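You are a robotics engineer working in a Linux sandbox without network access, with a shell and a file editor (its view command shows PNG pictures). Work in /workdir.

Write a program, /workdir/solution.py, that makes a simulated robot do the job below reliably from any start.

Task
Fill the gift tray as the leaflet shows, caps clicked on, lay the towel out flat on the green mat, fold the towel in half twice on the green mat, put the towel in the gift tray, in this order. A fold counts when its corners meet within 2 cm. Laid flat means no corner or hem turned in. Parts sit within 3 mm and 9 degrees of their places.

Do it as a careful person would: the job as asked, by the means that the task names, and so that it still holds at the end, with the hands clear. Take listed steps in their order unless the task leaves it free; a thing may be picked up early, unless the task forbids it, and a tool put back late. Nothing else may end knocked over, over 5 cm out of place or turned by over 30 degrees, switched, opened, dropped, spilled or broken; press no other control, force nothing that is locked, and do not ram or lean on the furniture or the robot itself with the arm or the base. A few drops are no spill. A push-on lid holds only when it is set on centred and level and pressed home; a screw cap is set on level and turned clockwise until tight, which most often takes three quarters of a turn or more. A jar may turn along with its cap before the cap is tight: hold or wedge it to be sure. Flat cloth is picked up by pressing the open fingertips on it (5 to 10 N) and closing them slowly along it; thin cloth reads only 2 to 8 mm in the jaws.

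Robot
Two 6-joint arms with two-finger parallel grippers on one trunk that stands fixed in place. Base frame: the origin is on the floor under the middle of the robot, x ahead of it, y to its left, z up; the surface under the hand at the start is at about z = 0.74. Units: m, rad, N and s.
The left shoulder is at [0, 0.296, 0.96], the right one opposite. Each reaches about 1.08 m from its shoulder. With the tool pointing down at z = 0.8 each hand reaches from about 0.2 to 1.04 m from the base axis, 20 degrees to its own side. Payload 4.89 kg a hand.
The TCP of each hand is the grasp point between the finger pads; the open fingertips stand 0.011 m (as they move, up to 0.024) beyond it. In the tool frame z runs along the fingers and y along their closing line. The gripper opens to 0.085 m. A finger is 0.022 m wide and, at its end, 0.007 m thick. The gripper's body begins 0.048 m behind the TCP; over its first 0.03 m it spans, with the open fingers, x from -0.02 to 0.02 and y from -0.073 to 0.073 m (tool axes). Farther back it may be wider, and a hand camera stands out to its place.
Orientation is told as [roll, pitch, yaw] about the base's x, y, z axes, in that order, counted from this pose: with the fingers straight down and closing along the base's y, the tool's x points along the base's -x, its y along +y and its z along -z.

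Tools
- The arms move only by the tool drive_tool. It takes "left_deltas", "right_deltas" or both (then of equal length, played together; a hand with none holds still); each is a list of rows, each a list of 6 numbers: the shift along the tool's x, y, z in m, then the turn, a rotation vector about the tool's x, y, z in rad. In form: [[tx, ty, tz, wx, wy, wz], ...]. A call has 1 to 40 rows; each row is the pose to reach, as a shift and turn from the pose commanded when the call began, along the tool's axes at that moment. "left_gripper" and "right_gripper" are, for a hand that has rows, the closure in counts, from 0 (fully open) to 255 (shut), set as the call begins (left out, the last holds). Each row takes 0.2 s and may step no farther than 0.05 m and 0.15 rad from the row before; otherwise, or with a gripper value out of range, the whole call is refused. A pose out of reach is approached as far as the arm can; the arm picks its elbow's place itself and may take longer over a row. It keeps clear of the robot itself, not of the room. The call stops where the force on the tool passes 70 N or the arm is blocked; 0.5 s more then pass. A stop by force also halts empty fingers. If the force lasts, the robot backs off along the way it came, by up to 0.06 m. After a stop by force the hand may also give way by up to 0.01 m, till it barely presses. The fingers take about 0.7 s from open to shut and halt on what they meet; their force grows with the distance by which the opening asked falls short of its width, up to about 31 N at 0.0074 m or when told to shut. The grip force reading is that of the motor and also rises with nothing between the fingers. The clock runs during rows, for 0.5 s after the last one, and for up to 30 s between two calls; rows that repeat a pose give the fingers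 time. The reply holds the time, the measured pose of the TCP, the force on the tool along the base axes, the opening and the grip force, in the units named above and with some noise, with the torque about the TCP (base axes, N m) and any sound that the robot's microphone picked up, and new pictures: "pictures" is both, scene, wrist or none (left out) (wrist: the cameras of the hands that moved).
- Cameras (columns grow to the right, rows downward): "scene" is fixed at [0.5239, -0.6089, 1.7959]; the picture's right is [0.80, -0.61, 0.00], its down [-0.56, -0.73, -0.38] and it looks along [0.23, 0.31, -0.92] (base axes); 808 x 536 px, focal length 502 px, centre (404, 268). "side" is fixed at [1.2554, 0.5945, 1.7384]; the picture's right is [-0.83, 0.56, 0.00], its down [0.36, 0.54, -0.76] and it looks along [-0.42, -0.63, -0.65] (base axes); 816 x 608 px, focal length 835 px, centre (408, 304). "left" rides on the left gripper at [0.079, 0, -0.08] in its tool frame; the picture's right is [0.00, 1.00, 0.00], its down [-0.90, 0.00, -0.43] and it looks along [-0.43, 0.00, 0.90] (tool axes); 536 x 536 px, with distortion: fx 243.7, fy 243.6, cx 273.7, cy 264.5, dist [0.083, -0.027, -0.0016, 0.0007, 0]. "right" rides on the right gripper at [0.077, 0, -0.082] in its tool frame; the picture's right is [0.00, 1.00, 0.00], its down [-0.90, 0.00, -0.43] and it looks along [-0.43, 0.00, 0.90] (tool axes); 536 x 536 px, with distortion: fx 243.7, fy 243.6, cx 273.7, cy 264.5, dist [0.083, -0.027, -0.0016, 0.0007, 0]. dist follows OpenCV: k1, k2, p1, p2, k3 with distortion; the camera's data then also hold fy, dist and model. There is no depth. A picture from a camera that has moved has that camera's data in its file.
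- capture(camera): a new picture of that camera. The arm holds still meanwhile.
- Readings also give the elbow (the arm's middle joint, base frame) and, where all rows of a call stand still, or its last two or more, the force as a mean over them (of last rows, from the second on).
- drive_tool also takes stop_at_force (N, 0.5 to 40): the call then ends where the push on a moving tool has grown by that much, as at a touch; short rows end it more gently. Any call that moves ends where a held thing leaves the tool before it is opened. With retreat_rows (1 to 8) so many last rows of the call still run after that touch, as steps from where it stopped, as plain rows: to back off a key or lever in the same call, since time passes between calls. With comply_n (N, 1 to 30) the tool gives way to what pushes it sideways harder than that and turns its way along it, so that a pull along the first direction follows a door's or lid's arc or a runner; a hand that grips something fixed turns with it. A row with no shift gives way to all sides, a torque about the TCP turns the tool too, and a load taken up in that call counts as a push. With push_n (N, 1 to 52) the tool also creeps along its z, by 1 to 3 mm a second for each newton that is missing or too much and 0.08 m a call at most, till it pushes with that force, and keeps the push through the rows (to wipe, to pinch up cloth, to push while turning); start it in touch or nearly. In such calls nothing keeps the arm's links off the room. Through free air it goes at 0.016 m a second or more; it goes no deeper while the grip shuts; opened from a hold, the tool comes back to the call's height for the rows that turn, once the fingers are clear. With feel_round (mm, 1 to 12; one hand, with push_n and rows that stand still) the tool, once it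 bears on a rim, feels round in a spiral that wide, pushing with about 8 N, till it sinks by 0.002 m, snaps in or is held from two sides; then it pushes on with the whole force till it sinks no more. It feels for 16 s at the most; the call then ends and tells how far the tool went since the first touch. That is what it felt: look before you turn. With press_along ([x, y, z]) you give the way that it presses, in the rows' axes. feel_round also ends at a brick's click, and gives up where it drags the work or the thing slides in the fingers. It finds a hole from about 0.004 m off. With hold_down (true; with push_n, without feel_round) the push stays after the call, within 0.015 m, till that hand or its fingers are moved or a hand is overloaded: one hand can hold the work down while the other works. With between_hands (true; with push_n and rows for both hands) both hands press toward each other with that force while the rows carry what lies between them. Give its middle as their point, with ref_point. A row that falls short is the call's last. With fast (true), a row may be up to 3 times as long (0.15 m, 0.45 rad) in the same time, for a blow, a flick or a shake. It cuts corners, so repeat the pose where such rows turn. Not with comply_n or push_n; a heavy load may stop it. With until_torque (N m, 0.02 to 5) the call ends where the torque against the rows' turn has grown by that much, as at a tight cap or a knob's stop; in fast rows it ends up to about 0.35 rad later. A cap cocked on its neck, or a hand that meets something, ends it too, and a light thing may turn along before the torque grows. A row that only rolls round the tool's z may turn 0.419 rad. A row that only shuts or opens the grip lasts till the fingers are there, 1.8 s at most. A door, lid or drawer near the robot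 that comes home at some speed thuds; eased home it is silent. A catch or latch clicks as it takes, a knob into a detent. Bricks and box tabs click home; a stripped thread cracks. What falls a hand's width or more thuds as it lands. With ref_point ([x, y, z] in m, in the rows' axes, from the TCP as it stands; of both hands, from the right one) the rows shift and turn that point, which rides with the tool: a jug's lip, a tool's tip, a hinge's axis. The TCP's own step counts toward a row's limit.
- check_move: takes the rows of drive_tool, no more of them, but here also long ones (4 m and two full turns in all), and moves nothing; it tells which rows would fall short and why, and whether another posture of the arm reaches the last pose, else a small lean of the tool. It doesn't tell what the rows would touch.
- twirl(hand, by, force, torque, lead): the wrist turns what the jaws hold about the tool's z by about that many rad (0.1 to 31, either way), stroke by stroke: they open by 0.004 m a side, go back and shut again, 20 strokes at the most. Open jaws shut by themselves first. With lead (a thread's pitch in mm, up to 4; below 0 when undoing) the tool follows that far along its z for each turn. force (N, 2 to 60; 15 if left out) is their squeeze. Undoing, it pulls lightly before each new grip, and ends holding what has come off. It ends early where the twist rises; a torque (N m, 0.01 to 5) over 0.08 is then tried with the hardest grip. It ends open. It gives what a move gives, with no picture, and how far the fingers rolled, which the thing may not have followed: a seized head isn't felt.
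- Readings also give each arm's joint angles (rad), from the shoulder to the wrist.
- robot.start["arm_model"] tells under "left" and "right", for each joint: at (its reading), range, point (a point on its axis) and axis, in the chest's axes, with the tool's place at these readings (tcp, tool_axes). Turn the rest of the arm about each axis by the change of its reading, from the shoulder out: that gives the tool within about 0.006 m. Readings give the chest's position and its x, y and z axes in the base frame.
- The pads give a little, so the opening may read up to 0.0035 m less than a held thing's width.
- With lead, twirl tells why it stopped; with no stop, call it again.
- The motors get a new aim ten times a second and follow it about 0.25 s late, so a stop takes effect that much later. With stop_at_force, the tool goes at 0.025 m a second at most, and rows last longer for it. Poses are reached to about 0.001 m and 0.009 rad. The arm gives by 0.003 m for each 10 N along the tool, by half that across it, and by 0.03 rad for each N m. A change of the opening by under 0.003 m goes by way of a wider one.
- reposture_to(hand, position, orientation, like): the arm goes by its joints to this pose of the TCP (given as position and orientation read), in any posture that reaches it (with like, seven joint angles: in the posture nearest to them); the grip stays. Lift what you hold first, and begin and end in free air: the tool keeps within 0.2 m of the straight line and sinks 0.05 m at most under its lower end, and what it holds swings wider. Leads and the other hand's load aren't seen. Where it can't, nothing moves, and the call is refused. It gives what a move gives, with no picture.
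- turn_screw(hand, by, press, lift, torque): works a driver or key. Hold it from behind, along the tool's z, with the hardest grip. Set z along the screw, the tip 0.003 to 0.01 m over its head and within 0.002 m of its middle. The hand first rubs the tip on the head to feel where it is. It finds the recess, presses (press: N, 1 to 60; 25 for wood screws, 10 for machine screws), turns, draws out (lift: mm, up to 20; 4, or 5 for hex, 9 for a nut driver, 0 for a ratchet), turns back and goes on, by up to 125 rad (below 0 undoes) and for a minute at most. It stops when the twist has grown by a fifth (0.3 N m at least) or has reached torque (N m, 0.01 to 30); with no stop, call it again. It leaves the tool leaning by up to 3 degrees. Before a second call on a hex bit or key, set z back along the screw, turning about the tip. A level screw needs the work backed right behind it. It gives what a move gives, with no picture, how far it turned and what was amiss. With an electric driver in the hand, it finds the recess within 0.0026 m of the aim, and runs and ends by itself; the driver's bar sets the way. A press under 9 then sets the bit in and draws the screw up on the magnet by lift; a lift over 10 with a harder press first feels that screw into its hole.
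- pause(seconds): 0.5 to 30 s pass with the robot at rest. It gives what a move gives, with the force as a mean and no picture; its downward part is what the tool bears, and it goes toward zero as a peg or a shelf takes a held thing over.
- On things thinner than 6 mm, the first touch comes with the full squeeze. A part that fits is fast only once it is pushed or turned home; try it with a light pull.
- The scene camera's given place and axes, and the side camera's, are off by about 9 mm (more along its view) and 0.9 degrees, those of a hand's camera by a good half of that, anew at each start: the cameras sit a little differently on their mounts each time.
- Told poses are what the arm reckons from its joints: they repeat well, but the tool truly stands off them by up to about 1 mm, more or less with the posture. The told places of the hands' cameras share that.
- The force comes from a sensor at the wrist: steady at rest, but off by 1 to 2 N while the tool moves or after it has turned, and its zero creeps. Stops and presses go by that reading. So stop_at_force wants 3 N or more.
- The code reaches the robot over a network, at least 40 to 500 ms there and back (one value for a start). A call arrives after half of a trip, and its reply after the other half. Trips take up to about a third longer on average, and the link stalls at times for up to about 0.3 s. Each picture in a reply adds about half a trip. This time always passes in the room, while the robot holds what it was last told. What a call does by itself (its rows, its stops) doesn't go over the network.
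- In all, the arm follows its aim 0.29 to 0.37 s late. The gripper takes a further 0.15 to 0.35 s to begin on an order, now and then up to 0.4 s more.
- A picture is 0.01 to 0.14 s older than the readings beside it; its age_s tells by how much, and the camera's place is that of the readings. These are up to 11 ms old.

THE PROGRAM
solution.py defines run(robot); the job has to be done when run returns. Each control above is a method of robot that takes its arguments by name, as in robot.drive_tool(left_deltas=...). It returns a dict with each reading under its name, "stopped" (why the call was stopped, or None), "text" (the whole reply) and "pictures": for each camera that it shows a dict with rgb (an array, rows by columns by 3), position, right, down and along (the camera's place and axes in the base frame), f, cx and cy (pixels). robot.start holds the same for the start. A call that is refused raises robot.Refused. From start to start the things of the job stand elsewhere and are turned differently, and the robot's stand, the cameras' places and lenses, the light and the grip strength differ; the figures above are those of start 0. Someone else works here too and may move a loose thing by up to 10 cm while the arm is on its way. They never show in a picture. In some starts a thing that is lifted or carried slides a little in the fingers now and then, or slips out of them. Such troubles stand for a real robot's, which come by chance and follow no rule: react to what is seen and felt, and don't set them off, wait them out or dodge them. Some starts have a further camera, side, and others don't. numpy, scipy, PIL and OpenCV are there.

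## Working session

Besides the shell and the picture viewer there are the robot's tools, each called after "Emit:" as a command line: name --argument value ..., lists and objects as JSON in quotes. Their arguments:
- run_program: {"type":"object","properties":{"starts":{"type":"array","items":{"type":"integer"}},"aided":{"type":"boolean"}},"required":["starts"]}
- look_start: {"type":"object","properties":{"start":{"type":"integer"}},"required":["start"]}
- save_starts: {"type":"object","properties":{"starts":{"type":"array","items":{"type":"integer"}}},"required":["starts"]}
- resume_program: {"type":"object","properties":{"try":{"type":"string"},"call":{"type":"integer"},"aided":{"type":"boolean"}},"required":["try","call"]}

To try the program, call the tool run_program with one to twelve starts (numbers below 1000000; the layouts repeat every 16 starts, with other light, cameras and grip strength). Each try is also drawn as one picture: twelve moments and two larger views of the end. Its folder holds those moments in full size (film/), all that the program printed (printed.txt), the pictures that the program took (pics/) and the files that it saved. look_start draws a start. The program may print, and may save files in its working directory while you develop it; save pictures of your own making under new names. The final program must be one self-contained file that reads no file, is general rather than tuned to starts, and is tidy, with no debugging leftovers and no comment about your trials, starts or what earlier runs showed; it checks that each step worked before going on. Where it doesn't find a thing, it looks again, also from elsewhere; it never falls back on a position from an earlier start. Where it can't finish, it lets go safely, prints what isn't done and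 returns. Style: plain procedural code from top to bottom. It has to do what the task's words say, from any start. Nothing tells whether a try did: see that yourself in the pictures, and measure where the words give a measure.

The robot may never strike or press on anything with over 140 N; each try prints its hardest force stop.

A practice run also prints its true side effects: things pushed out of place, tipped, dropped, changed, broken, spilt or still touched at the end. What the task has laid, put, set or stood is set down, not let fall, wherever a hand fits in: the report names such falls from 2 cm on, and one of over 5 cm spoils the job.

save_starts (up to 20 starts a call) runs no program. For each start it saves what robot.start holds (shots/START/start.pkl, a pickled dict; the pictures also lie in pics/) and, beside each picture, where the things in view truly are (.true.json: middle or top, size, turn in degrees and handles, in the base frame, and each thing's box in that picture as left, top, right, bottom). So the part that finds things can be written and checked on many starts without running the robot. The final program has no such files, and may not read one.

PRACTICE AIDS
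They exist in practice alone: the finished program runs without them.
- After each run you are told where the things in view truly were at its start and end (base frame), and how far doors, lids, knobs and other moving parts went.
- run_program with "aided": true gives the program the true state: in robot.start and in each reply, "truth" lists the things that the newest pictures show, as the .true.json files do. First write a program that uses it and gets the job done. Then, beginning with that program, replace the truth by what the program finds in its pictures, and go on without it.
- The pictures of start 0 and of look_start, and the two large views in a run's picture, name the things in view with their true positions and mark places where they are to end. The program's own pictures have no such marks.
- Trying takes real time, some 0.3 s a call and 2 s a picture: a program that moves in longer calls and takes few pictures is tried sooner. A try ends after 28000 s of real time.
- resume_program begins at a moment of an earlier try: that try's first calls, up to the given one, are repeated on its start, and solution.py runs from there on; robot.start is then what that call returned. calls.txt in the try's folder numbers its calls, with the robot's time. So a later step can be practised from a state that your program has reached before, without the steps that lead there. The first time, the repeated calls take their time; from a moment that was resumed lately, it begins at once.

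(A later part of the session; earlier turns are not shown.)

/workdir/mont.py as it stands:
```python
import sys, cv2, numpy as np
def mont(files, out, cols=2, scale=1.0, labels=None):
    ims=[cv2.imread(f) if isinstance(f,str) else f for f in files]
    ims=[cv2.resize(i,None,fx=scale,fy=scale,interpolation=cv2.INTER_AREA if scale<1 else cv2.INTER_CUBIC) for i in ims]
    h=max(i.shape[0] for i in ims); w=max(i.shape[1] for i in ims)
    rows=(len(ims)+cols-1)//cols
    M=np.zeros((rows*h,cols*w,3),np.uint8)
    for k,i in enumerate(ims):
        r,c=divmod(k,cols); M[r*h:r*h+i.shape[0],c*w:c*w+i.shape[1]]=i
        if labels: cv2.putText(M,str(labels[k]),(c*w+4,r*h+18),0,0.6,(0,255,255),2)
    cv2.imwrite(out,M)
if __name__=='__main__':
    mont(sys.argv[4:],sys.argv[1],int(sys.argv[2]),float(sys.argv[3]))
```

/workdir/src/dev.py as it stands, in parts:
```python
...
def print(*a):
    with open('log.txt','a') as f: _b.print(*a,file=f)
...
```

```bash
cd /workdir && cat src/shapes.py src/find.py
```

```text
# ---------------------------------------------------------------- shapes; a pose is a pair (point, axes)

def placed(pose, points):
    return np.asarray(points, float) @ pose[1].T + pose[0]


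def relative(pose, points):
    return (np.asarray(points, float) - pose[0]) @ pose[1]


def compose(first, second):
    return placed(first, second[0]), first[1] @ second[1]


def inverse(pose):
    return -pose[1].T @ pose[0], pose[1].T


def upright(point, yaw=0.0):
    return np.array(point, float), turn(UP * yaw)


def tilt_of(pose):
    return math.acos(np.clip(pose[1][2, 2], -1, 1))


def ring(length, width, z, corner=0.0, x=0.0, y=0.0):
    """A level rectangle with rounded corners, counter-clockwise from above."""
    centres = rectangle(vec(x, y, z), length / 2 - corner, width / 2 - corner)
    arc = np.linspace(0, math.pi / 2, 2 + int(corner * 600)) if corner else [0.0]
    return np.array([centre + corner * heading(k * math.pi / 2 + a) for k, centre in enumerate(centres) for a in arc])


def circle(diameter, z, x=0.0):
    return ring(diameter, diameter, z, diameter / 2, x)


def convex(points):
    """A convex solid as its corners and its face planes."""
    hull = spatial.ConvexHull(points)
    return np.asarray(points)[hull.vertices], np.unique(hull.equations.round(5), axis=0)


def block(length, width, low, high, corner=0.0, bevel=0.0, x=0.0, y=0.0):
    levels = ((low, bevel), (low + bevel, 0.0), (high - bevel, 0.0), (high, bevel))
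    return convex(np.vstack([ring(length - 2 * cut, width - 2 * cut, z, max(corner - cut, 0.0), x, y) for z, cut in levels]))


def drum(diameter, low, high, bevel):
    return block(diameter, diameter, low, high, diameter / 2, bevel)


def box(low, high):
    corners = np.stack(np.meshgrid(*zip(low, high)), axis=-1).reshape(-1, 3)
    return corners, np.vstack([np.column_stack([np.eye(3), -high]), np.column_stack([-np.eye(3), low])])


# Each thing has its origin under its middle. Marks are the lines that show on it from above, and its tint is the
# colour of its top, as colour_ratios gives it, against the grey of the table.
TRAY_FLOOR = 0.006
BOARD_TOP = 0.011
CARD_HOLDER = vec(-0.148, -0.035, BOARD_TOP)
POCKETS = {"card": -0.076, "case": -0.0401, "tin": 0.0114, "bottle": 0.061}
SHAPES = {
    "tray": {"height": 0.024, "marks": [ring(0.345, 0.198, 0.024), ring(0.331, 0.184, 0.024)],
             "solids": [block(0.345, 0.198, 0.0, TRAY_FLOOR), block(0.006, 0.198, 0.0, 0.016, x=0.104)]
             + [block(0.345, 0.007, 0.0, 0.024, y=side * 0.0955) for side in (1, -1)]
             + [block(0.007, 0.198, 0.0, 0.024, x=side * 0.169) for side in (1, -1)]},
    "board": {"height": BOARD_TOP, "marks": [ring(0.34, 0.15, BOARD_TOP)],
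              "solids": [block(0.34, 0.15, 0.0, BOARD_TOP)]},
    "insert": {"height": 0.032, "tint": (0.21, -0.3), "solids": [block(0.181, 0.055, 0.0, 0.032)],
               "marks": [ring(0.1813, 0.0552, 0.032, 0.003), ring(0.0036, 0.0451, 0.032, x=POCKETS["card"]),
                         ring(0.0371, 0.0371, 0.032, x=POCKETS["case"]), circle(0.0354, 0.032, POCKETS["tin"]),
                         circle(0.0272, 0.032, POCKETS["bottle"])]},
    "bottle": {"height": 0.08, "tint": (0.0, 0.0), "marks": [circle(0.0118, 0.08)],
               "solids": [drum(0.026, 0.0, 0.062, 0.0018), drum(0.0185, 0.05, 0.068, 0.001), drum(0.0118, 0.06, 0.08, 0.0003)]},
    "card": {"height": 0.052, "tint": (0.06, -0.12), "marks": [ring(0.003, 0.044, 0.052)],
             "solids": [block(0.003, 0.044, 0.0, 0.052)]},
    "case": {"height": 0.018, "tint": (0.38, 0.69), "solids": [block(0.0345, 0.0345, 0.0, 0.018, 0.007, 0.002)],
             "marks": [ring(0.0335, 0.0335, 0.0172, 0.0065), ring(0.0101, 0.0101, 0.018, y=-0.0108)]},
    "lid": {"height": 0.012, "tint": (0.17, 0.36), "marks": [circle(0.0347, 0.012)], "solids": [drum(0.0355, 0.0, 0.012, 0.0005)]},
    "cap": {"height": 0.023, "tint": (0.17, 0.36), "marks": [circle(0.025, 0.023)], "solids": [drum(0.0255, 0.0, 0.023, 0.0004)]},
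    "tin": {"height": 0.032, "tint": (0.0, 0.05), "marks": [circle(0.028, 0.032)],
            "solids": [drum(0.034, 0.0, 0.028, 0.0016), drum(0.0284, 0.02, 0.032, 0.0005)]},
}
FLAT_THINGS = ("tray", "board")
PURPLE = ("case", "lid", "cap")
ROUND = ("bottle", "tin", "lid", "cap")


def middle_of(name, pose):
    return placed(pose, UP * SHAPES[name]["height"] / 2)


def hidden(points, eye, planes, margin):
    """Which points a convex solid, grown by margin, hides from the eye."""
    outside = points @ planes[:, :3].T + planes[:, 3] - margin
    rate = (eye - points) @ planes[:, :3].T
    crossing = -outside / np.where(np.abs(rate) < 1e-9, 1e-9, rate)
    enter = np.where(rate <= -1e-9, crossing, 0.0).max(axis=1)
    leave = np.where(rate > -1e-9, crossing, 1.0).min(axis=1)
    return np.maximum(enter, 0.0) < leave


# ---------------------------------------------------------------- fitting a shape to pictures

def features(view):
    """Keep with a view its picture, smoothed and with a fourth channel for purple, and the gripper as it stood."""
    if "smooth" not in view:
        smooth = cv2.GaussianBlur(view["rgb"].astype(np.float32), (0, 0), 0.6)
        view["smooth"] = np.dstack([smooth, cv2.GaussianBlur(smooth @ np.float32([1.1, -2.0, 0.9]), (0, 0), 0.8)])
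        view["frame"] = np.pad(np.ones(np.array(smooth.shape[:2]) - 6, np.uint8), 3)
        view["free"] = free_pixels(view)
        tints = np.dstack(colour_ratios(view["rgb"]))
        grey = (np.linalg.norm(tints, axis=2) < 0.25) & (smooth[..., 1] > 50) & (view["free"] > 0)
        view["tints"] = tints - (np.median(tints[grey], axis=0) if grey.any() else 0.0)
        view["gripper"] = [box(*corners) for corners in gripper_boxes(view["opening"])]
    return view


def visible_edges(name, pose, view, others):
    """Points and tangents, a few pixels apart, on those edges of a thing that the camera has in sight."""
    shape = SHAPES[name]
    eye = relative(pose, view["place"])
    loops = list(shape["marks"]) if eye[2] > shape["height"] else []
    for corners, _ in shape["solids"] if name not in FLAT_THINGS + ("insert",) else []:
        pixels = project(view, placed(pose, corners)).astype(np.float32)
        loops.append(corners[cv2.convexHull(pixels, clockwise=True, returnPoints=False)[:, 0]])
    points, tangents = [np.zeros((0, 3))], [np.zeros((0, 3))]
    for loop in loops:
        legs = np.roll(loop, -1, axis=0) - loop
        pixels = project(view, placed(pose, loop))
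        length = np.r_[0, np.cumsum(np.linalg.norm(np.roll(pixels, -1, axis=0) - pixels, axis=1))]
        steps = np.arange(1.0, length[-1], max(2.5, length[-1] / 150))
        leg = np.searchsorted(length, steps) - 1
        points.append(loop[leg] + legs[leg] * ((steps - length[leg]) / np.diff(length)[leg])[:, None])
        tangents.append(legs[leg] / np.linalg.norm(legs[leg], axis=1, keepdims=True))
    points, tangents = np.vstack(points), np.vstack(tangents) @ pose[1].T
    covered = np.zeros(len(points), bool)
    for _, planes in shape["solids"]:
        covered |= hidden(points, eye, planes, -0.0004)
    points = placed(pose, points)
    covers = [(view["tool"], view["gripper"], 0.0015)]
    covers += [(others[n], SHAPES[n]["solids"], -0.002 if n in FLAT_THINGS else 0.0015) for n in others if n != name]
    for other, solids, margin in covers:
        local, eye = relative(other, points), relative(other, view["place"])
        for _, planes in solids:
            covered |= hidden(local, eye, planes, margin)
    pixels = project(view, points)
    covered |= (pixels < 3).any(axis=1) | (pixels > np.array(view["frame"].shape[::-1]) - 4).any(axis=1)
    return points[~covered], tangents[~covered]


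LEVEL = vec(0.02, 0.02, 0.0002, 0.0005, 0.0005, 0.3)
FREE = vec(0.02, 0.02, 0.01, 0.2, 0.2, 0.3)


def fit_pose(name, pose, views, spread, others=None, reaches=(3, 2, 2)):
    """Move a thing's pose till its edges lie on those of the pictures; returns it and the share of edges found."""
    moved, score = np.zeros(6), 0.0
    for reach in reaches:
        centre, rows = middle_of(name, pose), [np.zeros((0, 8))]
        for view in map(features, views):
            points, tangents = visible_edges(name, pose, view, others or {})
            if len(points):
                found, normals, strength = find_edges(view, view["smooth"], view["frame"], points, tangents, reach)
                pixels = project(view, points)
                slope = np.column_stack([np.sum((project(view, points + e * 1e-4) - pixels) * normals, axis=1) / 1e-4
                                         for e in np.eye(3)])
                strength = np.maximum(strength, 0.0) ** 2
                rows.append(np.column_stack([slope, np.cross(points - centre, slope), np.sum((found - pixels) * normals, axis=1),
                                             strength / (strength + 14.0 ** 2)]))
        rows = np.vstack(rows)
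        if len(rows) < 20:
            return pose, 0.0
        slopes, misses, trust = rows[:, :6], rows[:, 6], rows[:, 7]
        step = np.zeros(6)
        for width in reach * np.array([1.0, 0.6, 0.4, 0.3, 0.3]):
            weights = trust / (1 + ((misses - slopes @ step) / width) ** 2) ** 2 / width ** 2
            step = np.linalg.solve((slopes.T * weights) @ slopes + np.diag(spread ** -2.0),
                                   slopes.T @ (weights * misses) - moved / spread ** 2)
        moved += step
        pose = centre + step[:3] + turn(step[3:]) @ (pose[0] - centre), turn(step[3:]) @ pose[1]
        score = float(np.sum(trust * np.exp(-(misses - slopes @ step) ** 2)) / (len(rows) + 10))
    return pose, score


# ---------------------------------------------------------------- searching the table for a thing

CELL = 0.002


def search_grid(z):
    return plan_grid(on_mat(0.05, -0.56), 0.32, 0.32, z, CELL)


def mean_from_above(views, z, measure):
    """Bring the views down on a level grid and average a measure of them wherever they see it."""
    grid, total, count = search_grid(z), 0.0, 0.0
    for view in map(features, views):
        pixels = project(view, grid)
        seen = cv2.erode(sample(view["free"], pixels), np.ones((3, 3)))
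        total, count = total + seen * measure(view, pixels), count + seen
    return total / np.maximum(count, 2.5)


def edge_direction(view, pixels):
    """Edges as complex numbers: the size tells how clear they are and the angle is twice that of their normal."""
    logs = np.log(sample(view["smooth"][..., :3], pixels) + 20)
    tensor = ((cv2.Sobel(logs, cv2.CV_32F, 0, 1) + 1j * cv2.Sobel(logs, cv2.CV_32F, 1, 0)) ** 2).sum(axis=2)
    return tensor / (np.abs(tensor) + 0.25)


def is_purple(view, pixels):
    tints = sample(view["tints"], pixels)
    return (tints[..., 1] > 0.14) & (tints[..., 0] > 0.04)


def peaks(score, count):
    rows, columns = np.nonzero(score == ndimage.maximum_filter(score, 11))
    order = np.argsort(-score[rows, columns])[:count]
    return zip(rows[order], columns[order])


def mark_matches(name, views, floor, yaws, count):
    """The upright poses on a level floor at which a thing's marks best match the edges that the views agree on."""
    grid = search_grid(floor)
    field = fft.fft2(mean_from_above(views, floor + SHAPES[name]["height"], edge_direction))
    points, tangents = map(np.vstack, zip(*[outline(mark, CELL / 2) for mark in SHAPES[name]["marks"]]))
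    spacing = np.minimum(np.linalg.norm(points - np.roll(points, 1, axis=0), axis=1), CELL)
    best, best_yaw = np.full(grid.shape[:2], -np.inf), np.zeros(grid.shape[:2])
    for yaw in yaws:
        cells = np.round(points @ turn(UP * yaw).T / CELL).astype(int)
        pattern = np.zeros(grid.shape[:2], np.complex64)
        np.add.at(pattern, (cells[:, 0], cells[:, 1]), -spacing * (tangents[:, 0] + 1j * tangents[:, 1]) ** 2 * np.exp(2j * yaw))
        score = fft.ifft2(field * fft.fft2(pattern).conj()).real
        best, best_yaw = np.maximum(score, best), np.where(score > best, yaw, best_yaw)
    return [upright(grid[cell], best_yaw[cell]) for cell in peaks(best, count)]


def floor_under(point, things):
    """The height of the board, the tray's floor or the table at a place."""
    for name, height in (("board", BOARD_TOP), ("tray", TRAY_FLOOR)):
        if name in things and (np.abs(relative(things[name], point)) <= SHAPES[name]["marks"][0].max(axis=0))[:2].all():
            return TABLE + height
    return TABLE


def posed_about_middle(name, middle, axes):
    return middle - axes[:, 2] * SHAPES[name]["height"] / 2, axes


def first_guesses(name, views, things):
    """Rough poses that are worth a closer fit."""
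    if name in FLAT_THINGS:
        point, axes = mark_matches(name, views, TABLE, state["mat"][1] + np.arange(-0.3, 0.3, 0.015), 1)[0]
        return [(point + vec(x, y, 0), axes) for x in (-0.006, 0, 0.006) for y in (-0.006, 0, 0.006)]
    guesses = [compose(things["board"], upright(CARD_HOLDER))] if name == "card" and "board" in things else []
    yaws = [0.0] if name in ROUND else np.arange(0, 2 * math.pi, 0.005 / half_sizes(name).max())
    for floor in (TABLE, TABLE + BOARD_TOP / 2, TABLE + BOARD_TOP):
        guesses += mark_matches(name, views, floor, yaws, 2 if name == "insert" else 8)
    if name in PURPLE:
        purple = cv2.GaussianBlur(mean_from_above(views, TABLE + 0.018, is_purple).astype(np.float32), (0, 0), 4)
        for point in [search_grid(TABLE)[cell] for cell in peaks(purple, 6) if purple[cell] > 0.2]:
            foot = at_height(point, floor_under(point, things))
            guesses += [upright(foot, yaw) for yaw in ([0.0] if name in ROUND else np.arange(12) * math.pi / 6)]
            if name == "cap":
                guesses += [posed_about_middle(name, foot + UP * 0.013, turn(heading(yaw) * math.pi / 2))
                            for yaw in np.arange(4) * math.pi / 4]
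    return guesses


def half_sizes(name):
    return SHAPES[name]["solids"][0][0].max(axis=0)[:2]


def has_its_tint(name, pose, views):
    """Whether the top of a part, or the side of one that lies, shows the part's colour."""
    half = half_sizes(name) if name in PURPLE else SHAPES[name]["marks"][0].max(axis=0)[:2]
    spots = placed(pose, outline(ring(*half, SHAPES[name]["height"] * (1.0 if tilt_of(pose) < 1 else 0.5)), half.max() / 3)[0])
    pixels = [(view, project(view, spots)[None]) for view in map(features, views)]
    tints = np.vstack([sample(view["tints"], p)[sample(view["free"], p) > 0] for view, p in pixels])
    state["dev_tint"] = np.median(tints, axis=0)
    return len(tints) > 0 and norm(np.median(tints, axis=0) - SHAPES[name]["tint"]) < 0.17


def depth_inside(name, pose, points):
    """How deep points lie inside a thing; below zero they are at least that far outside."""
    local = relative(pose, points)
    return np.max([-(local @ planes[:, :3].T + planes[:, 3]).max(axis=-1) for _, planes in SHAPES[name]["solids"]], axis=0)


def best_views(views, point, count):
    """The views that have a point in sight, the nearest first."""
    seeing = [view for view in map(features, views) if sample(view["free"], project(view, point)[None, None])[0, 0]]
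    return sorted(seeing, key=lambda view: norm(view["place"] - point))[:count]


def levelled(name, pose, things):
    """The pose upright on whatever is under it."""
    middle = middle_of(name, pose)
    floor = TABLE if name in FLAT_THINGS else floor_under(middle, things)
    return upright(at_height(middle, floor), bearing(pose[1][:, 0] + np.cross(pose[1][:, 1], UP)))


def corners_of(name, pose):
    return placed(pose, np.vstack([corners for corners, _ in SHAPES[name]["solids"]]))


def could_rest(name, pose, things):
    """Whether a tilted part lies on its side or leans on another thing."""
    corners = corners_of(name, pose)
    lowest = corners[np.argmin(corners[:, 2])]
    rim = placed(pose, outline(ring(*2 * half_sizes(name), 0.0, 0.99 * half_sizes(name)[0] * (name in ROUND)), 0.002)[0])
    raised = rim[rim[:, 2] > lowest[2] + 0.004]
    leans = len(raised) and any(depth_inside(other, things[other], raised).max() > -0.004 for other in things)
    return abs(lowest[2] - floor_under(lowest, things)) < 0.005 and (leans or tilt_of(pose) > 1.4)


def settle(name, pose, views, things):
    """The best fit near a rough pose: upright on its floor, unless a tilted pose is clearly better."""
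    level = fit_pose(name, levelled(name, pose, things), views, LEVEL, things)
    if name in FLAT_THINGS:
        return level
    size, middle = half_sizes(name).max(), middle_of(name, pose)
    starts = [pose] + [posed_about_middle(name, middle, turn(pose[1] @ heading(k * math.pi / 2) * 0.008 / size) @ pose[1])
                       for k in range(4)]
    fits = [fit_pose(name, start, views, FREE, things, (6, 4, 2, 2)) for start in starts]
    fits = [(pose, score) for pose, score in fits
            if tilt_of(pose) > 0.003 / size and score > level[1] + 0.04 and could_rest(name, pose, things)]
    return max(fits, key=lambda fit: fit[1], default=level)


def search(name, views, things):
    """The pose of a thing in the views, or None; things are the poses of the others, as far as they are known."""
    others = {other: pose for other, pose in things.items() if other != name}
    fits = []
    for pose in first_guesses(name, views, others):
        middle = middle_of(name, pose)
        if not any(depth_inside(other, others[other], middle) > -0.004 for other in others if other not in FLAT_THINGS):
            seeing = best_views(views, middle, 4)
            if len(seeing) > 1 and (name in FLAT_THINGS or has_its_tint(name, pose, seeing)):
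                spread = FREE if tilt_of(pose) > 0.1 or name == "insert" else LEVEL
                fits.append(fit_pose(name, pose, seeing, spread, others, (5, 3, 2) if name in PURPLE else (2, 2)) + (seeing,))
    fits = [settle(name, pose, seeing, others) for pose, _, seeing in sorted(fits, key=lambda fit: -fit[1])[:3]]
    state["dev_fits"] = fits
    pose, score = max(fits, key=lambda fit: fit[1], default=(None, 0.0))
    return pose if score > 0.3 else None
```

```bash
cd /workdir && cat src/towel.py ld.py vis.py t5.py
```

```text
# ---------------------------------------------------------------- seeing the towel

TOWEL_SIZE = np.array([0.275, 0.41])
CLOTH_TOP = TABLE + 0.003
PINCH_INSET = 0.035
PINCH_WIDTH = 0.065
SINGLE_LAYER = 0.0082


class Slipped(Exception):
    """A hand does not hold what it should."""


def other(hand):
    return "right" if hand == "left" else "left"


def towel_outline(view, z=CLOTH_TOP):
    """The towel's outline seen from above, one point every millimetre, or None."""
    grid = plan_grid(on_mat(0, -0.03), 0.28, 0.48, z, 0.001)
    red, blue = colour_ratios(view["rgb"], 0.8)
    purple = sample(np.where(free_pixels(view) > 0, blue + 0.3 * red, -1).astype(np.float32), project(view, grid))
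    patch = largest_patch(cv2.morphologyEx(np.uint8(purple > 0.12), cv2.MORPH_OPEN, np.ones((3, 3))))
    if patch.sum() < 5000:
        return None
    border = max(cv2.findContours(np.uint8(patch), cv2.RETR_EXTERNAL, cv2.CHAIN_APPROX_NONE)[0], key=len)[:, 0]
    points = ndimage.gaussian_filter1d(grid[border[:, 1], border[:, 0]], 1.0, axis=0, mode="wrap")
    if area(points) < 0:
        points = points[::-1]
    length = np.r_[0, np.cumsum(np.linalg.norm(np.diff(points, axis=0), axis=1))]
    return np.column_stack([np.interp(np.arange(0, length[-1], 0.001), length, points[:, k]) for k in range(3)])


def area(points):
    following = np.roll(points, -1, axis=0)
    return float(np.sum(points[:, 0] * following[:, 1] - points[:, 1] * following[:, 0]) / 2)


def outline_tips(points, view):
    """The pointed places of an outline, the likeliest corners of the towel first."""
    shade = np.log(cv2.GaussianBlur(view["rgb"].astype(np.float32), (0, 0), 0.7).sum(axis=2) + 10)
    inside = np.stack(np.meshgrid(*[np.linspace(0.006, 0.036, 10)] * 2), axis=-1)
    ahead, behind = np.roll(points, -25, axis=0) - points, np.roll(points, 25, axis=0) - points
    angles = np.arctan2(np.cross(ahead, behind)[:, 2], np.sum(ahead * behind, axis=1)) % (2 * math.pi)
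    tips = []
    for i in np.flatnonzero((angles == ndimage.minimum_filter1d(angles, 41, mode="wrap")) & (angles < 2.4)):
        legs, bend = [], 0.0
        for way in (1, -1):
            leg = points[(i + way * np.arange(5, 36)) % len(points)]
            legs.append(unit(leg[-1] - leg[0]))
            bend += np.abs(np.cross(leg - leg[0], legs[-1])[:, 2]).max()
        angle = math.acos(np.clip(legs[0] @ legs[1], -1, 1))
        creases = sample(shade, project(view, points[i] + inside @ legs)).std()
        tips.append({"point": points[i], "legs": legs, "inward": bearing(legs[0] + legs[1]), "angle": angle,
                     "doubt": abs(angle - math.pi / 2) + 100 * bend + 3 * creases})
    return sorted(tips, key=lambda tip: tip["doubt"])


def see_towel(hand, target, distance=0.42):
    """Outline and tips of the towel from above; looks again from higher up where it finds none."""
    for extra in (0.0, 0.08):
        view = look_from(hand, *viewpoint(hand, target, distance + extra, 0.0), grip=0)
        points = towel_outline(view)
        keep("towel", (view, dev_towel(), state["mat"][0], points))
        if points is not None:
            return points, outline_tips(points, view)
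    raise GiveUp("the towel is nowhere to be seen")


def fitted_rectangle(points):
    """Corners of the smallest rectangle round an outline: far left, near left, near right, far right."""
    middle, sides, angle = cv2.minAreaRect(points[:, :2].astype(np.float32))
    corners = rectangle(vec(*middle, CLOTH_TOP), sides[0] / 2, sides[1] / 2, math.radians(angle))
    return np.roll(corners, -np.argmax((corners - corners.mean(axis=0)) @ heading(state["mat"][1] + math.pi / 4)), axis=0)


def lies_flat(points):
    corners = fitted_rectangle(points)
    sides = np.sort([norm(corners[0] - corners[1]), norm(corners[1] - corners[2])])
    gaps = [np.linalg.norm(points - corner, axis=1).min() for corner in corners]
    print("   flat?", sides.round(4), np.round(gaps, 4), round(area(points) / TOWEL_SIZE.prod(), 3))
    return max(gaps) < 0.012 and (sides > TOWEL_SIZE - 0.008).all() and area(points) > 0.96 * TOWEL_SIZE.prod()


# ---------------------------------------------------------------- handling cloth

def fingertip_pose(tip, axes, width=0.0):
    return tip - axes[:, 2] * tip_length(width), axes


def pinch_axes(hand, point, inward, later=()):
    """Tool axes for a pinch whose ridge runs along inward, such that the wrist can follow the later directions."""
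    options = []
    for flip in (0.0, math.pi):
        arm = arm_posture(hand, point, hand_axes())[0]
        roll = wrap(inward + flip - arm)
        if any(abs(roll + wrap(angle - inward)) > 2.85 for angle in later):
            continue
        for lean in np.arange(-0.6, 0.41, 0.05):
            axes = hand_axes(inward + flip, lean)
            if all(in_reach(hand, *fingertip_pose(at_height(point, z), axes)) for z in (TABLE, TABLE + 0.06)):
                options.append((abs(lean) + 0.05 * flip + 0.02 * abs(roll), flip, axes))
    return min(options, key=lambda option: option[0])[1:] if options else None


def pinch(hand, point, inward, later=(), width=PINCH_WIDTH, force=7):
    """Press the open fingertips on the cloth and close them; the hand stays down on the table."""
    found = pinch_axes(hand, point, inward, later)
    if found is None:
        raise Slipped("out of reach")
    state["flip"][hand], axes = found
    travel({hand: [fingertip_pose(at_height(point, TABLE + z), axes, width) for z in (0.075, 0.018)]},
           grips={hand: counts(width)})
    move(hand, *fingertip_pose(at_height(point, TABLE - 0.005), axes, width), step=0.004, stop_at_force=5)
    set_grip(hand, 255, rows=4, push_n=force)
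    show("pinched", hand)
    shift(hand, UP * 0.004)


def holding(hand, tip, inward, tilt=0.0):
    """The pose in which a hand holds its pinch at tip with the ridge along inward; tilt points the fingers ahead."""
    axes = turn([0.0, -tilt, 0.0]) @ hand_axes(inward + state["flip"][hand])
    return fingertip_pose(tip, stretched_to(hand, tip - axes[:, 2] * 0.024, axes))


def carry_cloth(paths, step=0.025, rest=0):
    """Move pinches through waypoints (tip, inward) and make sure that the cloth has come along."""
    reply = travel({hand: [holding(hand, *goal) for goal in path] for hand, path in paths.items()}, step=step, rest=rest)
    show("carried"); dev_towel()
    if reply["stopped"] or min(opening(hand) for hand in paths) < 0.0015:
        raise Slipped("the towel left the fingers")


def let_go(hands, width=0.05):
    drive({hand: [aim(hand)] * 4 for hand in hands}, {hand: counts(width) for hand in hands})
    clear = {hand: aim(hand)[0] - aim(hand)[1][:, 2] * 0.07 for hand in hands}
    travel({hand: [(clear[hand], stretched_to(hand, clear[hand], aim(hand)[1]))] for hand in hands}, step=0.02)


def fingertip(hand):
    point, axes = aim(hand)
    return point + axes[:, 2] * tip_length(0.0)


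def both_hands(path, half, inward, **options):
    """Carry two pinches side by side through places (x on the mat, height)."""
    carry_cloth({hand: [(on_mat(x, side * half, TABLE + z), inward[hand]) for x, z in path]
                 for hand, side in zip(HANDS, (1, -1))}, **options)


def facing(way):
    """The directions of the two ridges when the cloth trails the hands, or hangs between them (way 0)."""
    return {hand: state["mat"][1] + math.atan2(-side, -way) for hand, side in zip(HANDS, (1, -1))}


def pinch_corner(hand, tip, later=()):
    pinch(hand, tip["point"] + heading(tip["inward"]) * PINCH_INSET, tip["inward"], later)


def lift_corner(hand, tip, later=()):
    pinch_corner(hand, tip, later)
    carry_cloth({hand: [(at_height(fingertip(hand), TABLE + 0.04), tip["inward"])]}, step=0.01)


def pull_taut(x, inward):
    """Hang the towel from both hands and draw them apart till it is taut; returns half of the span that is not."""
    half = min(norm(fingertip("left") - fingertip("right")) / 2 - 0.005, 0.15)
    both_hands([(x, 0.31)], half, inward, rest=3)
    reply = travel({hand: [holding(hand, on_mat(x, side * 0.21, TABLE + 0.31), inward[hand])]
                    for hand, side in zip(HANDS, (1, -1))}, step=0.005, stop_at_force=3)
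    half = norm(fingertip("left") - fingertip("right")) / 2
    show("taut %.3f" % (2 * half)); dev_towel()
    if not reply["stopped"]:
        raise Slipped("the towel does not come taut")
    return half - 0.009


def draw_toward_robot(half, inward, depth, end):
    both_hands([(0.15, depth + 0.04)], half, inward, rest=4)
    both_hands([(0.1, depth - 0.02), (-0.1, 0.06), (end + 0.03, 0.03), (end, 0.012)], half, inward)


def draw_over_table_edge(half, inward):
    """Let the towel hang in front of the table and draw it over the edge, which combs its hem out."""
    both_hands([(-0.29, 0.31), (-0.29, 0.07), (-0.2, 0.05), (0.07, 0.035), (0.112, 0.01)], half, inward)


def drag_out(tip):
    """Hang the towel from the left hand and draw it over the mat, so that its lowest corner trails flat."""
    back = state["mat"][1] - math.pi / 2
    carry_cloth({"left": [(at_height(fingertip("left"), TABLE + 0.04), tip["inward"])]}, step=0.01)
    carry_cloth({"left": [(on_mat(-0.05, 0.0, TABLE + 0.36), tip["inward"]), (on_mat(-0.05, 0.0, TABLE + 0.5), tip["inward"]),
                          (on_mat(-0.05, -0.02, TABLE + 0.5), back), (on_mat(-0.05, -0.18, TABLE + 0.5), back)]}, step=0.035, rest=4)
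    end = on_mat(-0.04, 0.32, TABLE + 0.03)
    carry_cloth({"left": [(on_mat(-0.04, -0.13, TABLE + 0.44), back), (on_mat(-0.04, 0.12, TABLE + 0.25), back), (end, back)]})
    trailing = max(see_towel("right", on_mat(-0.02, -0.03), 0.36)[1], key=lambda t: norm(t["point"] - end))
    return trailing, norm(trailing["point"] - end)


def take_diagonal(tips):
    """Find a corner with the left hand and drag the towel out by it; returns the opposite corner and its distance."""
    for _ in range(3):
        park("right")
        tips = [t for t in tips if pinch_axes("left", t["point"] + heading(t["inward"]) * PINCH_INSET, t["inward"])][:3]
        if not tips:
            break
        for tip in tips:
            pinch_corner("left", tip)
            if 0.0015 < opening("left") < SINGLE_LAYER or tip is tips[-1]:
                break
            let_go(["left"])
        corner, length = drag_out(tip)
        print("   trailing", corner["point"].round(3), round(length, 3), round(corner["angle"], 2), round(corner["doubt"], 2))
        if length > norm(TOWEL_SIZE) - PINCH_INSET - 0.03:
            return corner, length
        let_go(["left"])
        tips = [corner]
    raise Slipped("no corner was caught")


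def open_out(tips):
    """By way of the diagonal, get a long edge into the hands and draw the towel out by it."""
    corner, length = take_diagonal(tips)
    diagonal = unit(at_height(fingertip("left") - corner["point"], 0))
    short_leg = min(corner["legs"], key=lambda leg: leg @ diagonal)
    mover, side = ("right", -1) if np.cross(diagonal, short_leg)[2] > 0 else ("left", 1)
    print("   mover", mover, [round(float(leg @ diagonal), 2) for leg in corner["legs"]])
    lift_corner("right", corner, later=[facing(0)["right"]])
    half = min(length - PINCH_INSET + 0.015, 0.43) / 2
    both_hands([(-0.1, 0.27), (-0.22, 0.27)], half, facing(0), rest=3)
    both_hands([(-0.18, 0.21), (0.02, 0.06), (0.11, 0.012)], half, facing(0))
    let_go([mover])
    tips = see_towel(mover, on_mat(-0.03, 0.05 * side), 0.32)[1]
    lift_corner(mover, min(tips, key=lambda t: norm(t["point"] - on_mat(-0.11, 0.07 * side))), later=[facing(-1)[mover]])
    draw_toward_robot(pull_taut(0.0, facing(-1)), facing(-1), 0.25, -0.2)
    let_go(HANDS)


def towel_corners(tips):
    """Far left, near left, near right and far right corner."""
    return [max(tips, key=lambda t: t["point"] @ heading(state["mat"][1] + angle))["point"]
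            for angle in np.radians([45, 135, 225, 315])]


def slide_onto_mat(tips, width):
    """Press on the two far corners and slide the towel to the middle of the mat, which draws it smooth."""
    corners = towel_corners(tips)
    along = unit(corners[0] - corners[3])
    inward = np.cross(UP, along)
    half = norm(corners[0] - corners[3]) / 2 - 0.015 - width / 2
    paths = {}
    for hand, corner, side in (("left", corners[0], 1), ("right", corners[3], -1)):
        start = corner - along * side * (0.015 + width / 2) + inward * 0.02
        end = on_mat(0.105, side * (half + 0.004), TABLE + 0.003)
        axes = next(axes for axes in (hand_axes(state["mat"][1], lean) for lean in np.arange(0.0, 0.45, 0.05))
                    if in_reach(hand, *fingertip_pose(end + UP * 0.05, axes)))
        travel({hand: [fingertip_pose(at_height(start, TABLE + z), axes, width) for z in (0.075, 0.018)]},
               grips={hand: counts(width)})
        move(hand, *fingertip_pose(at_height(start, TABLE - 0.005), axes, width), step=0.004, stop_at_force=4)
        paths[hand] = [(aim(hand)[0] + at_height(end - start, 0), axes)]
    travel(paths, step=0.01, push_n=5)
    show("slid")
    let_go(HANDS, width)


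def lay_flat():
    V = layout()
    width = (0.0, 0.035)[V // 2 % 2]
    again = False
    for attempt in range(3):
        park("left")
        points, tips = see_towel("right", on_mat(0, 0))
        if area(points) > 0.9 * TOWEL_SIZE.prod() and (lies_flat(points) or True):
            return points, tips
        try:
            again = not again and area(points) > 0.7 * TOWEL_SIZE.prod()
            if again:
                for hand, side in (("right", -1), ("left", 1)):
                    tip = max(tips, key=lambda t: t["point"] @ heading(state["mat"][1] + math.atan2(side, -1)))
                    lift_corner(hand, tip, later=[facing(-1)[hand]])
                draw_toward_robot(pull_taut(0.0, facing(-1)), facing(-1), 0.25, -0.2)
                let_go(HANDS)
            else:
                open_out(tips)
            park("left")
            points, tips = see_towel("right", on_mat(-0.05, 0))
            if area(points) > 0.6 * TOWEL_SIZE.prod():
                slide_onto_mat(tips, width)
        except Slipped as trouble:
            print("SLIP", trouble)
            let_go(HANDS)
    raise GiveUp("the towel does not lie flat")


def lay_crease(places, ridges, way, depth, run):
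    """Draw a towel that hangs by its crease down along x, the hands ending at the given places."""
    tilt = 0.7 if way < 0 else 0.0
    def stage(back, height, share):
        return {hand: [(place + heading(state["mat"][1]) * -way * back + UP * height, ridges[hand], tilt * share)]
                for hand, place in places.items()}
    carry_cloth(stage(run, depth + 0.035, 0.0), rest=4)
    stages = [stage(run - 0.03, depth - 0.01, 0.0), stage(0.25 * run, 0.05, 0.8), stage(0.0, 0.022, 1.0), stage(0.0, 0.016, 1.0)]
    carry_cloth({hand: [s[hand][0] for s in stages] for hand in places}, step=0.02)
    let_go(list(places), 0.035)


def fold_twice(tips):
    V = layout()
    way = (-1, 1)[V % 2]
    corners = towel_corners(tips)
    middles = {"left": (corners[0] + corners[1]) / 2, "right": (corners[2] + corners[3]) / 2}
    along = unit(middles["left"] - middles["right"])
    for hand, side in zip(HANDS, (1, -1)):
        pinch(hand, middles[hand] - along * side * 0.018, bearing(-along * side), width=0.055)
    half = norm(middles["left"] - middles["right"]) / 2 - 0.018
    carry_cloth({hand: [(at_height(fingertip(hand), TABLE + 0.17), facing(0)[hand])] for hand in HANDS})
    lay_crease({hand: on_mat(-0.12, side * half) for hand, side in zip(HANDS, (1, -1))}, facing(0), -1, 0.135, 0.25)
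    park("left")
    points, tips = see_towel("right", on_mat(-0.05, 0))
    corners = towel_corners(tips)
    across = bearing(corners[0] + corners[3] - corners[1] - corners[2])
    ridge = state["mat"][1] + math.pi / 2
    pinch("right", np.mean(corners, axis=0) + heading(across) * (0.0, 0.015)[V // 4 % 2], across, later=[ridge], width=0.07)
    carry_cloth({"right": [(at_height(fingertip("right"), TABLE + 0.24), across)]})
    lay_crease({"right": on_mat(0.1 if way > 0 else -0.15, -0.05)}, {"right": ridge}, way, 0.2, 0.29)
    return see_towel("right", on_mat(0, -0.05), 0.3)


def put_in_tray(tips, goal):
    way = (-1, 1)[layout() % 2]
    corners = towel_corners(tips)
    left, right = (corners[0], corners[3]) if way > 0 else (corners[1], corners[2])
    along = unit(left - right)
    pinch("right", (left + right) / 2 + np.cross(UP, along) * way * 0.03, bearing(along), width=0.06)
    carry_cloth({"right": [(at_height(fingertip("right") + np.cross(UP, along) * way * 0.1, TABLE + 0.24), bearing(along))]})
    lay_crease({"right": goal + vec(0.07 if way > 0 else -0.09, 0, 0.006)}, {"right": state["mat"][1] + math.pi / 2}, way, 0.18, 0.29 if way > 0 else 0.2)
    view = look_from("right", *viewpoint("right", goal, 0.3, 0.0))
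    keep("towel", (view, dev_towel(), goal, None))
import sys,glob,pickle,json,time
sys.path.insert(0,'/workdir')
from mont import mont
def load_src(*names):
    import builtins
    g=sys._getframe(1).f_globals
    exec(compile(''.join(open('/workdir/src/'+n+'.py').read() for n in names),'src','exec'),g)
    g.setdefault('keep',lambda *a:None)
def true_things(i):
    T={}
    for j in (i%16,i%16+16):
      for c in ['scene','left','right','side']:
        try:
            for t in json.load(open(f'/workdir/shots/{j}/pics/000_{c}.true.json'))['things']:
                T[t['name']+('_top' if 'top' in t else '')]=t
        except FileNotFoundError: pass
    return T
def start_of(f): return int(f.split('_start')[1].split('/')[0].split('_')[0])
def files(p): return sorted(glob.glob('/workdir/runs/'+p),key=lambda f:(start_of(f),f))
def pk(f): return pickle.load(open(f,'rb'))
def data(tag): return files('01[678]_start*/k*_'+tag+'.pkl')
from ld import *
load_src('motion','camera','shapes','find')
LONG={'insert':'cork insert','bottle':'mist bottle','tin':'balm tin','case':'gift case','card':'gift card','cap':'mist cap','lid':'balm lid','tray':'gift tray','board':'gift board'}
def true_pose(T,n):
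    t=T[LONG[n]]; c=np.array(t['centre']); yaw=math.radians(t['yaw'])+(math.pi/2 if n=='tray' else 0)
    if n=='board': c[2]=TABLE+BOARD_TOP/2
    R=turn(UP*yaw)
    if t['tilt']>80: R=turn([0,-math.pi/2,0])
    return c-R[:,2]*SHAPES[n]['height']/2,R
def overlay(n,pose,v,others={},half=None,zoom=5,size=300):
    features(v)
    pts,_=visible_edges(n,pose,v,others)
    c=project(v,middle_of(n,pose))
    allp=project(v,placed(pose,np.vstack([s[0] for s in SHAPES[n]['solids']])))
    half=half or np.abs(allp-c).max()*1.25+4
    z=size/2/half
    M=np.array([[z,0,size/2-z*c[0]],[0,z,size/2-z*c[1]]])
    im=cv2.warpAffine(v['rgb'][...,::-1].copy(),M,(size,size),flags=cv2.INTER_CUBIC)
    im=np.clip(im*min(3,220/max(1,np.percentile(im,99))),0,255).astype(np.uint8)
    for p in project(v,pts) if len(pts) else []:
        q=M@np.r_[p,1]; cv2.circle(im,(int(round(q[0]*16)),int(round(q[1]*16))),12,(0,255,0),-1,cv2.LINE_AA,4)
    return im
import os; os.environ['OMP_NUM_THREADS']='1'; os.environ['OPENBLAS_NUM_THREADS']='1'
from vis import *
cv2.setNumThreads(1)
k=int(sys.argv[1]); ims=[]
for f in data('survey')[k::2]:
    vs,mat,mount,T,sc=pk(f); state['mat']=mat
    things={}; t0=time.time(); line=''
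    for n in SHAPES:
        p=search(n,vs,things)
        sc=[round(x[1],2) for x in state['dev_fits']]
        if p is None: line+=f' {n} NONE{sc}'; continue
        things[n]=p
        if LONG[n] not in T: continue
        p0=true_pose(T,n); e=norm(middle_of(n,p)-middle_of(n,p0))*1000
        ey=0 if n in ROUND else math.degrees(wrap(bearing(p[1][:,0])-bearing(p0[1][:,0]),math.pi if n in('card','board') else 2*math.pi))
        et=math.degrees(tilt_of(p))-T[LONG[n]]['tilt']
        bad=e>2.5 or abs(ey)>3 or abs(et)>3
        line+=f' {n} {max(sc)}'+(f'!(e{e:.1f} y{ey:.0f} t{et:.0f} {sc})' if bad else '')
    print(start_of(f),f'{time.time()-t0:.0f}s',line,flush=True)
```

View /workdir/start0/pics/000_scene.png

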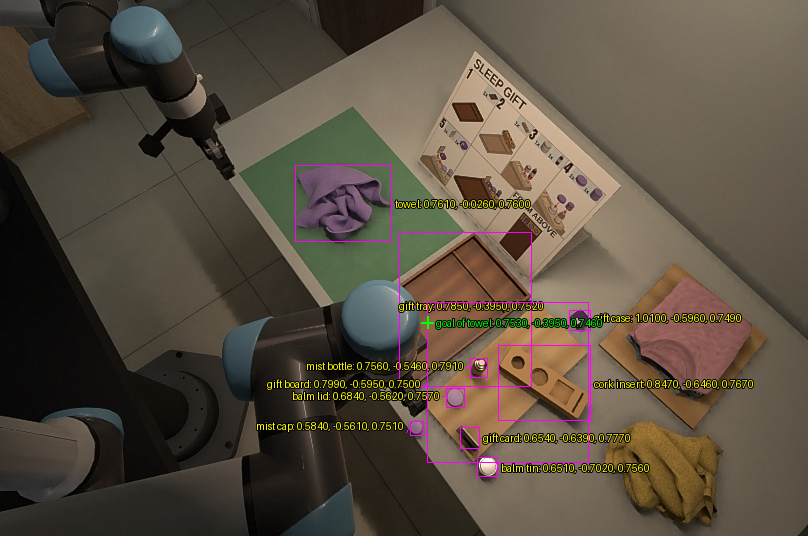

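```bash
cd /workdir && python - <<'E'
import json
T=json.load(open('shots/0/pics/000_scene.true.json')) if False else None
import glob
print(glob.glob('shots/0/*')+glob.glob('shots/0/pics/*'))
f=[x for x in glob.glob('shots/0/**/*scene*.true.json',recursive=True)][0]
d=json.load(open(f))
for t in (d if isinstance(d,list) else d.get('things',d)): print(json.dumps(t)[:420])
E
```

```text
['shots/0/start.pkl', 'shots/0/pics', 'shots/0/pics/000_scene.png', 'shots/0/pics/000_left.json', 'shots/0/pics/000_left.png', 'shots/0/pics/000_side.true.json', 'shots/0/pics/000_scene.json', 'shots/0/pics/000_scene.true.json', 'shots/0/pics/000_right.true.json', 'shots/0/pics/000_right.png', 'shots/0/pics/000_left.true.json', 'shots/0/pics/000_side.json', 'shots/0/pics/000_right.json', 'shots/0/pics/000_side.png']
{"name": "cork insert", "centre": [0.847, -0.646, 0.767], "size": [0.181, 0.055, 0.032], "yaw": 107.0, "tilt": 0, "foot_top_z": [0.751, 0.783], "box": [498, 345, 590, 420]}
{"name": "mist bottle", "centre": [0.756, -0.546, 0.791], "size": [0.026, 0.026, 0.08], "yaw": 159.0, "tilt": 0, "foot_top_z": [0.751, 0.831], "box": [470, 358, 487, 377]}
{"name": "balm tin", "centre": [0.651, -0.702, 0.756], "size": [0.034, 0.034, 0.032], "yaw": 46.0, "tilt": 0, "foot_top_z": [0.74, 0.772], "box": [477, 457, 497, 476]}
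{"name": "gift case", "centre": [1.01, -0.596, 0.749], "size": [0.035, 0.035, 0.018], "yaw": -92.0, "tilt": 0, "foot_top_z": [0.74, 0.758], "box": [569, 310, 590, 330]}
{"name": "gift card", "centre": [0.654, -0.639, 0.777], "size": [0.003, 0.044, 0.052], "yaw": -176.0, "tilt": 0, "foot_top_z": [0.751, 0.803], "box": [460, 427, 479, 448]}
{"name": "mist cap", "centre": [0.584, -0.561, 0.751], "size": [0.026, 0.026, 0.023], "yaw": -78.0, "tilt": 0, "foot_top_z": [0.74, 0.763], "box": [410, 421, 423, 435]}
{"name": "balm lid", "centre": [0.684, -0.562, 0.757], "size": [0.036, 0.036, 0.012], "yaw": 59.0, "tilt": 0, "foot_top_z": [0.751, 0.763], "box": [446, 388, 464, 407]}
{"name": "towel", "centre": [0.761, -0.026, 0.76], "corners": [[0.635, -0.018, 0.743], [0.85, -0.112, 0.75], [0.851, -0.043, 0.768], [0.717, 0.098, 0.748]], "top_z": 0.799, "own_corners": [[0.688, -0.082, 0.77], [0.635, -0.018, 0.743], [0.684, -0.01, 0.757], [0.85, -0.112, 0.75]], "lies_open": 0.28, "box": [295, 165, 391, 241]}
{"name": "green mat", "top": [0.775, -0.04, 0.74], "size": [0.47, 0.35], "yaw": 90.0}
{"name": "gift tray", "top": [0.753, -0.395, 0.746], "size": [0.184, 0.266], "yaw": -90.0}
{"name": "gift tray", "centre": [0.785, -0.395, 0.752], "size": [0.198, 0.345, 0.024], "yaw": -90.0, "tilt": 0, "foot_top_z": [0.74, 0.764], "box": [399, 232, 531, 386]}
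{"name": "gift board", "centre": [0.799, -0.595, 0.75], "size": [0.34, 0.15, 0.02], "yaw": -176.0, "tilt": 0, "foot_top_z": [0.74, 0.76], "box": [427, 302, 588, 462]}
```

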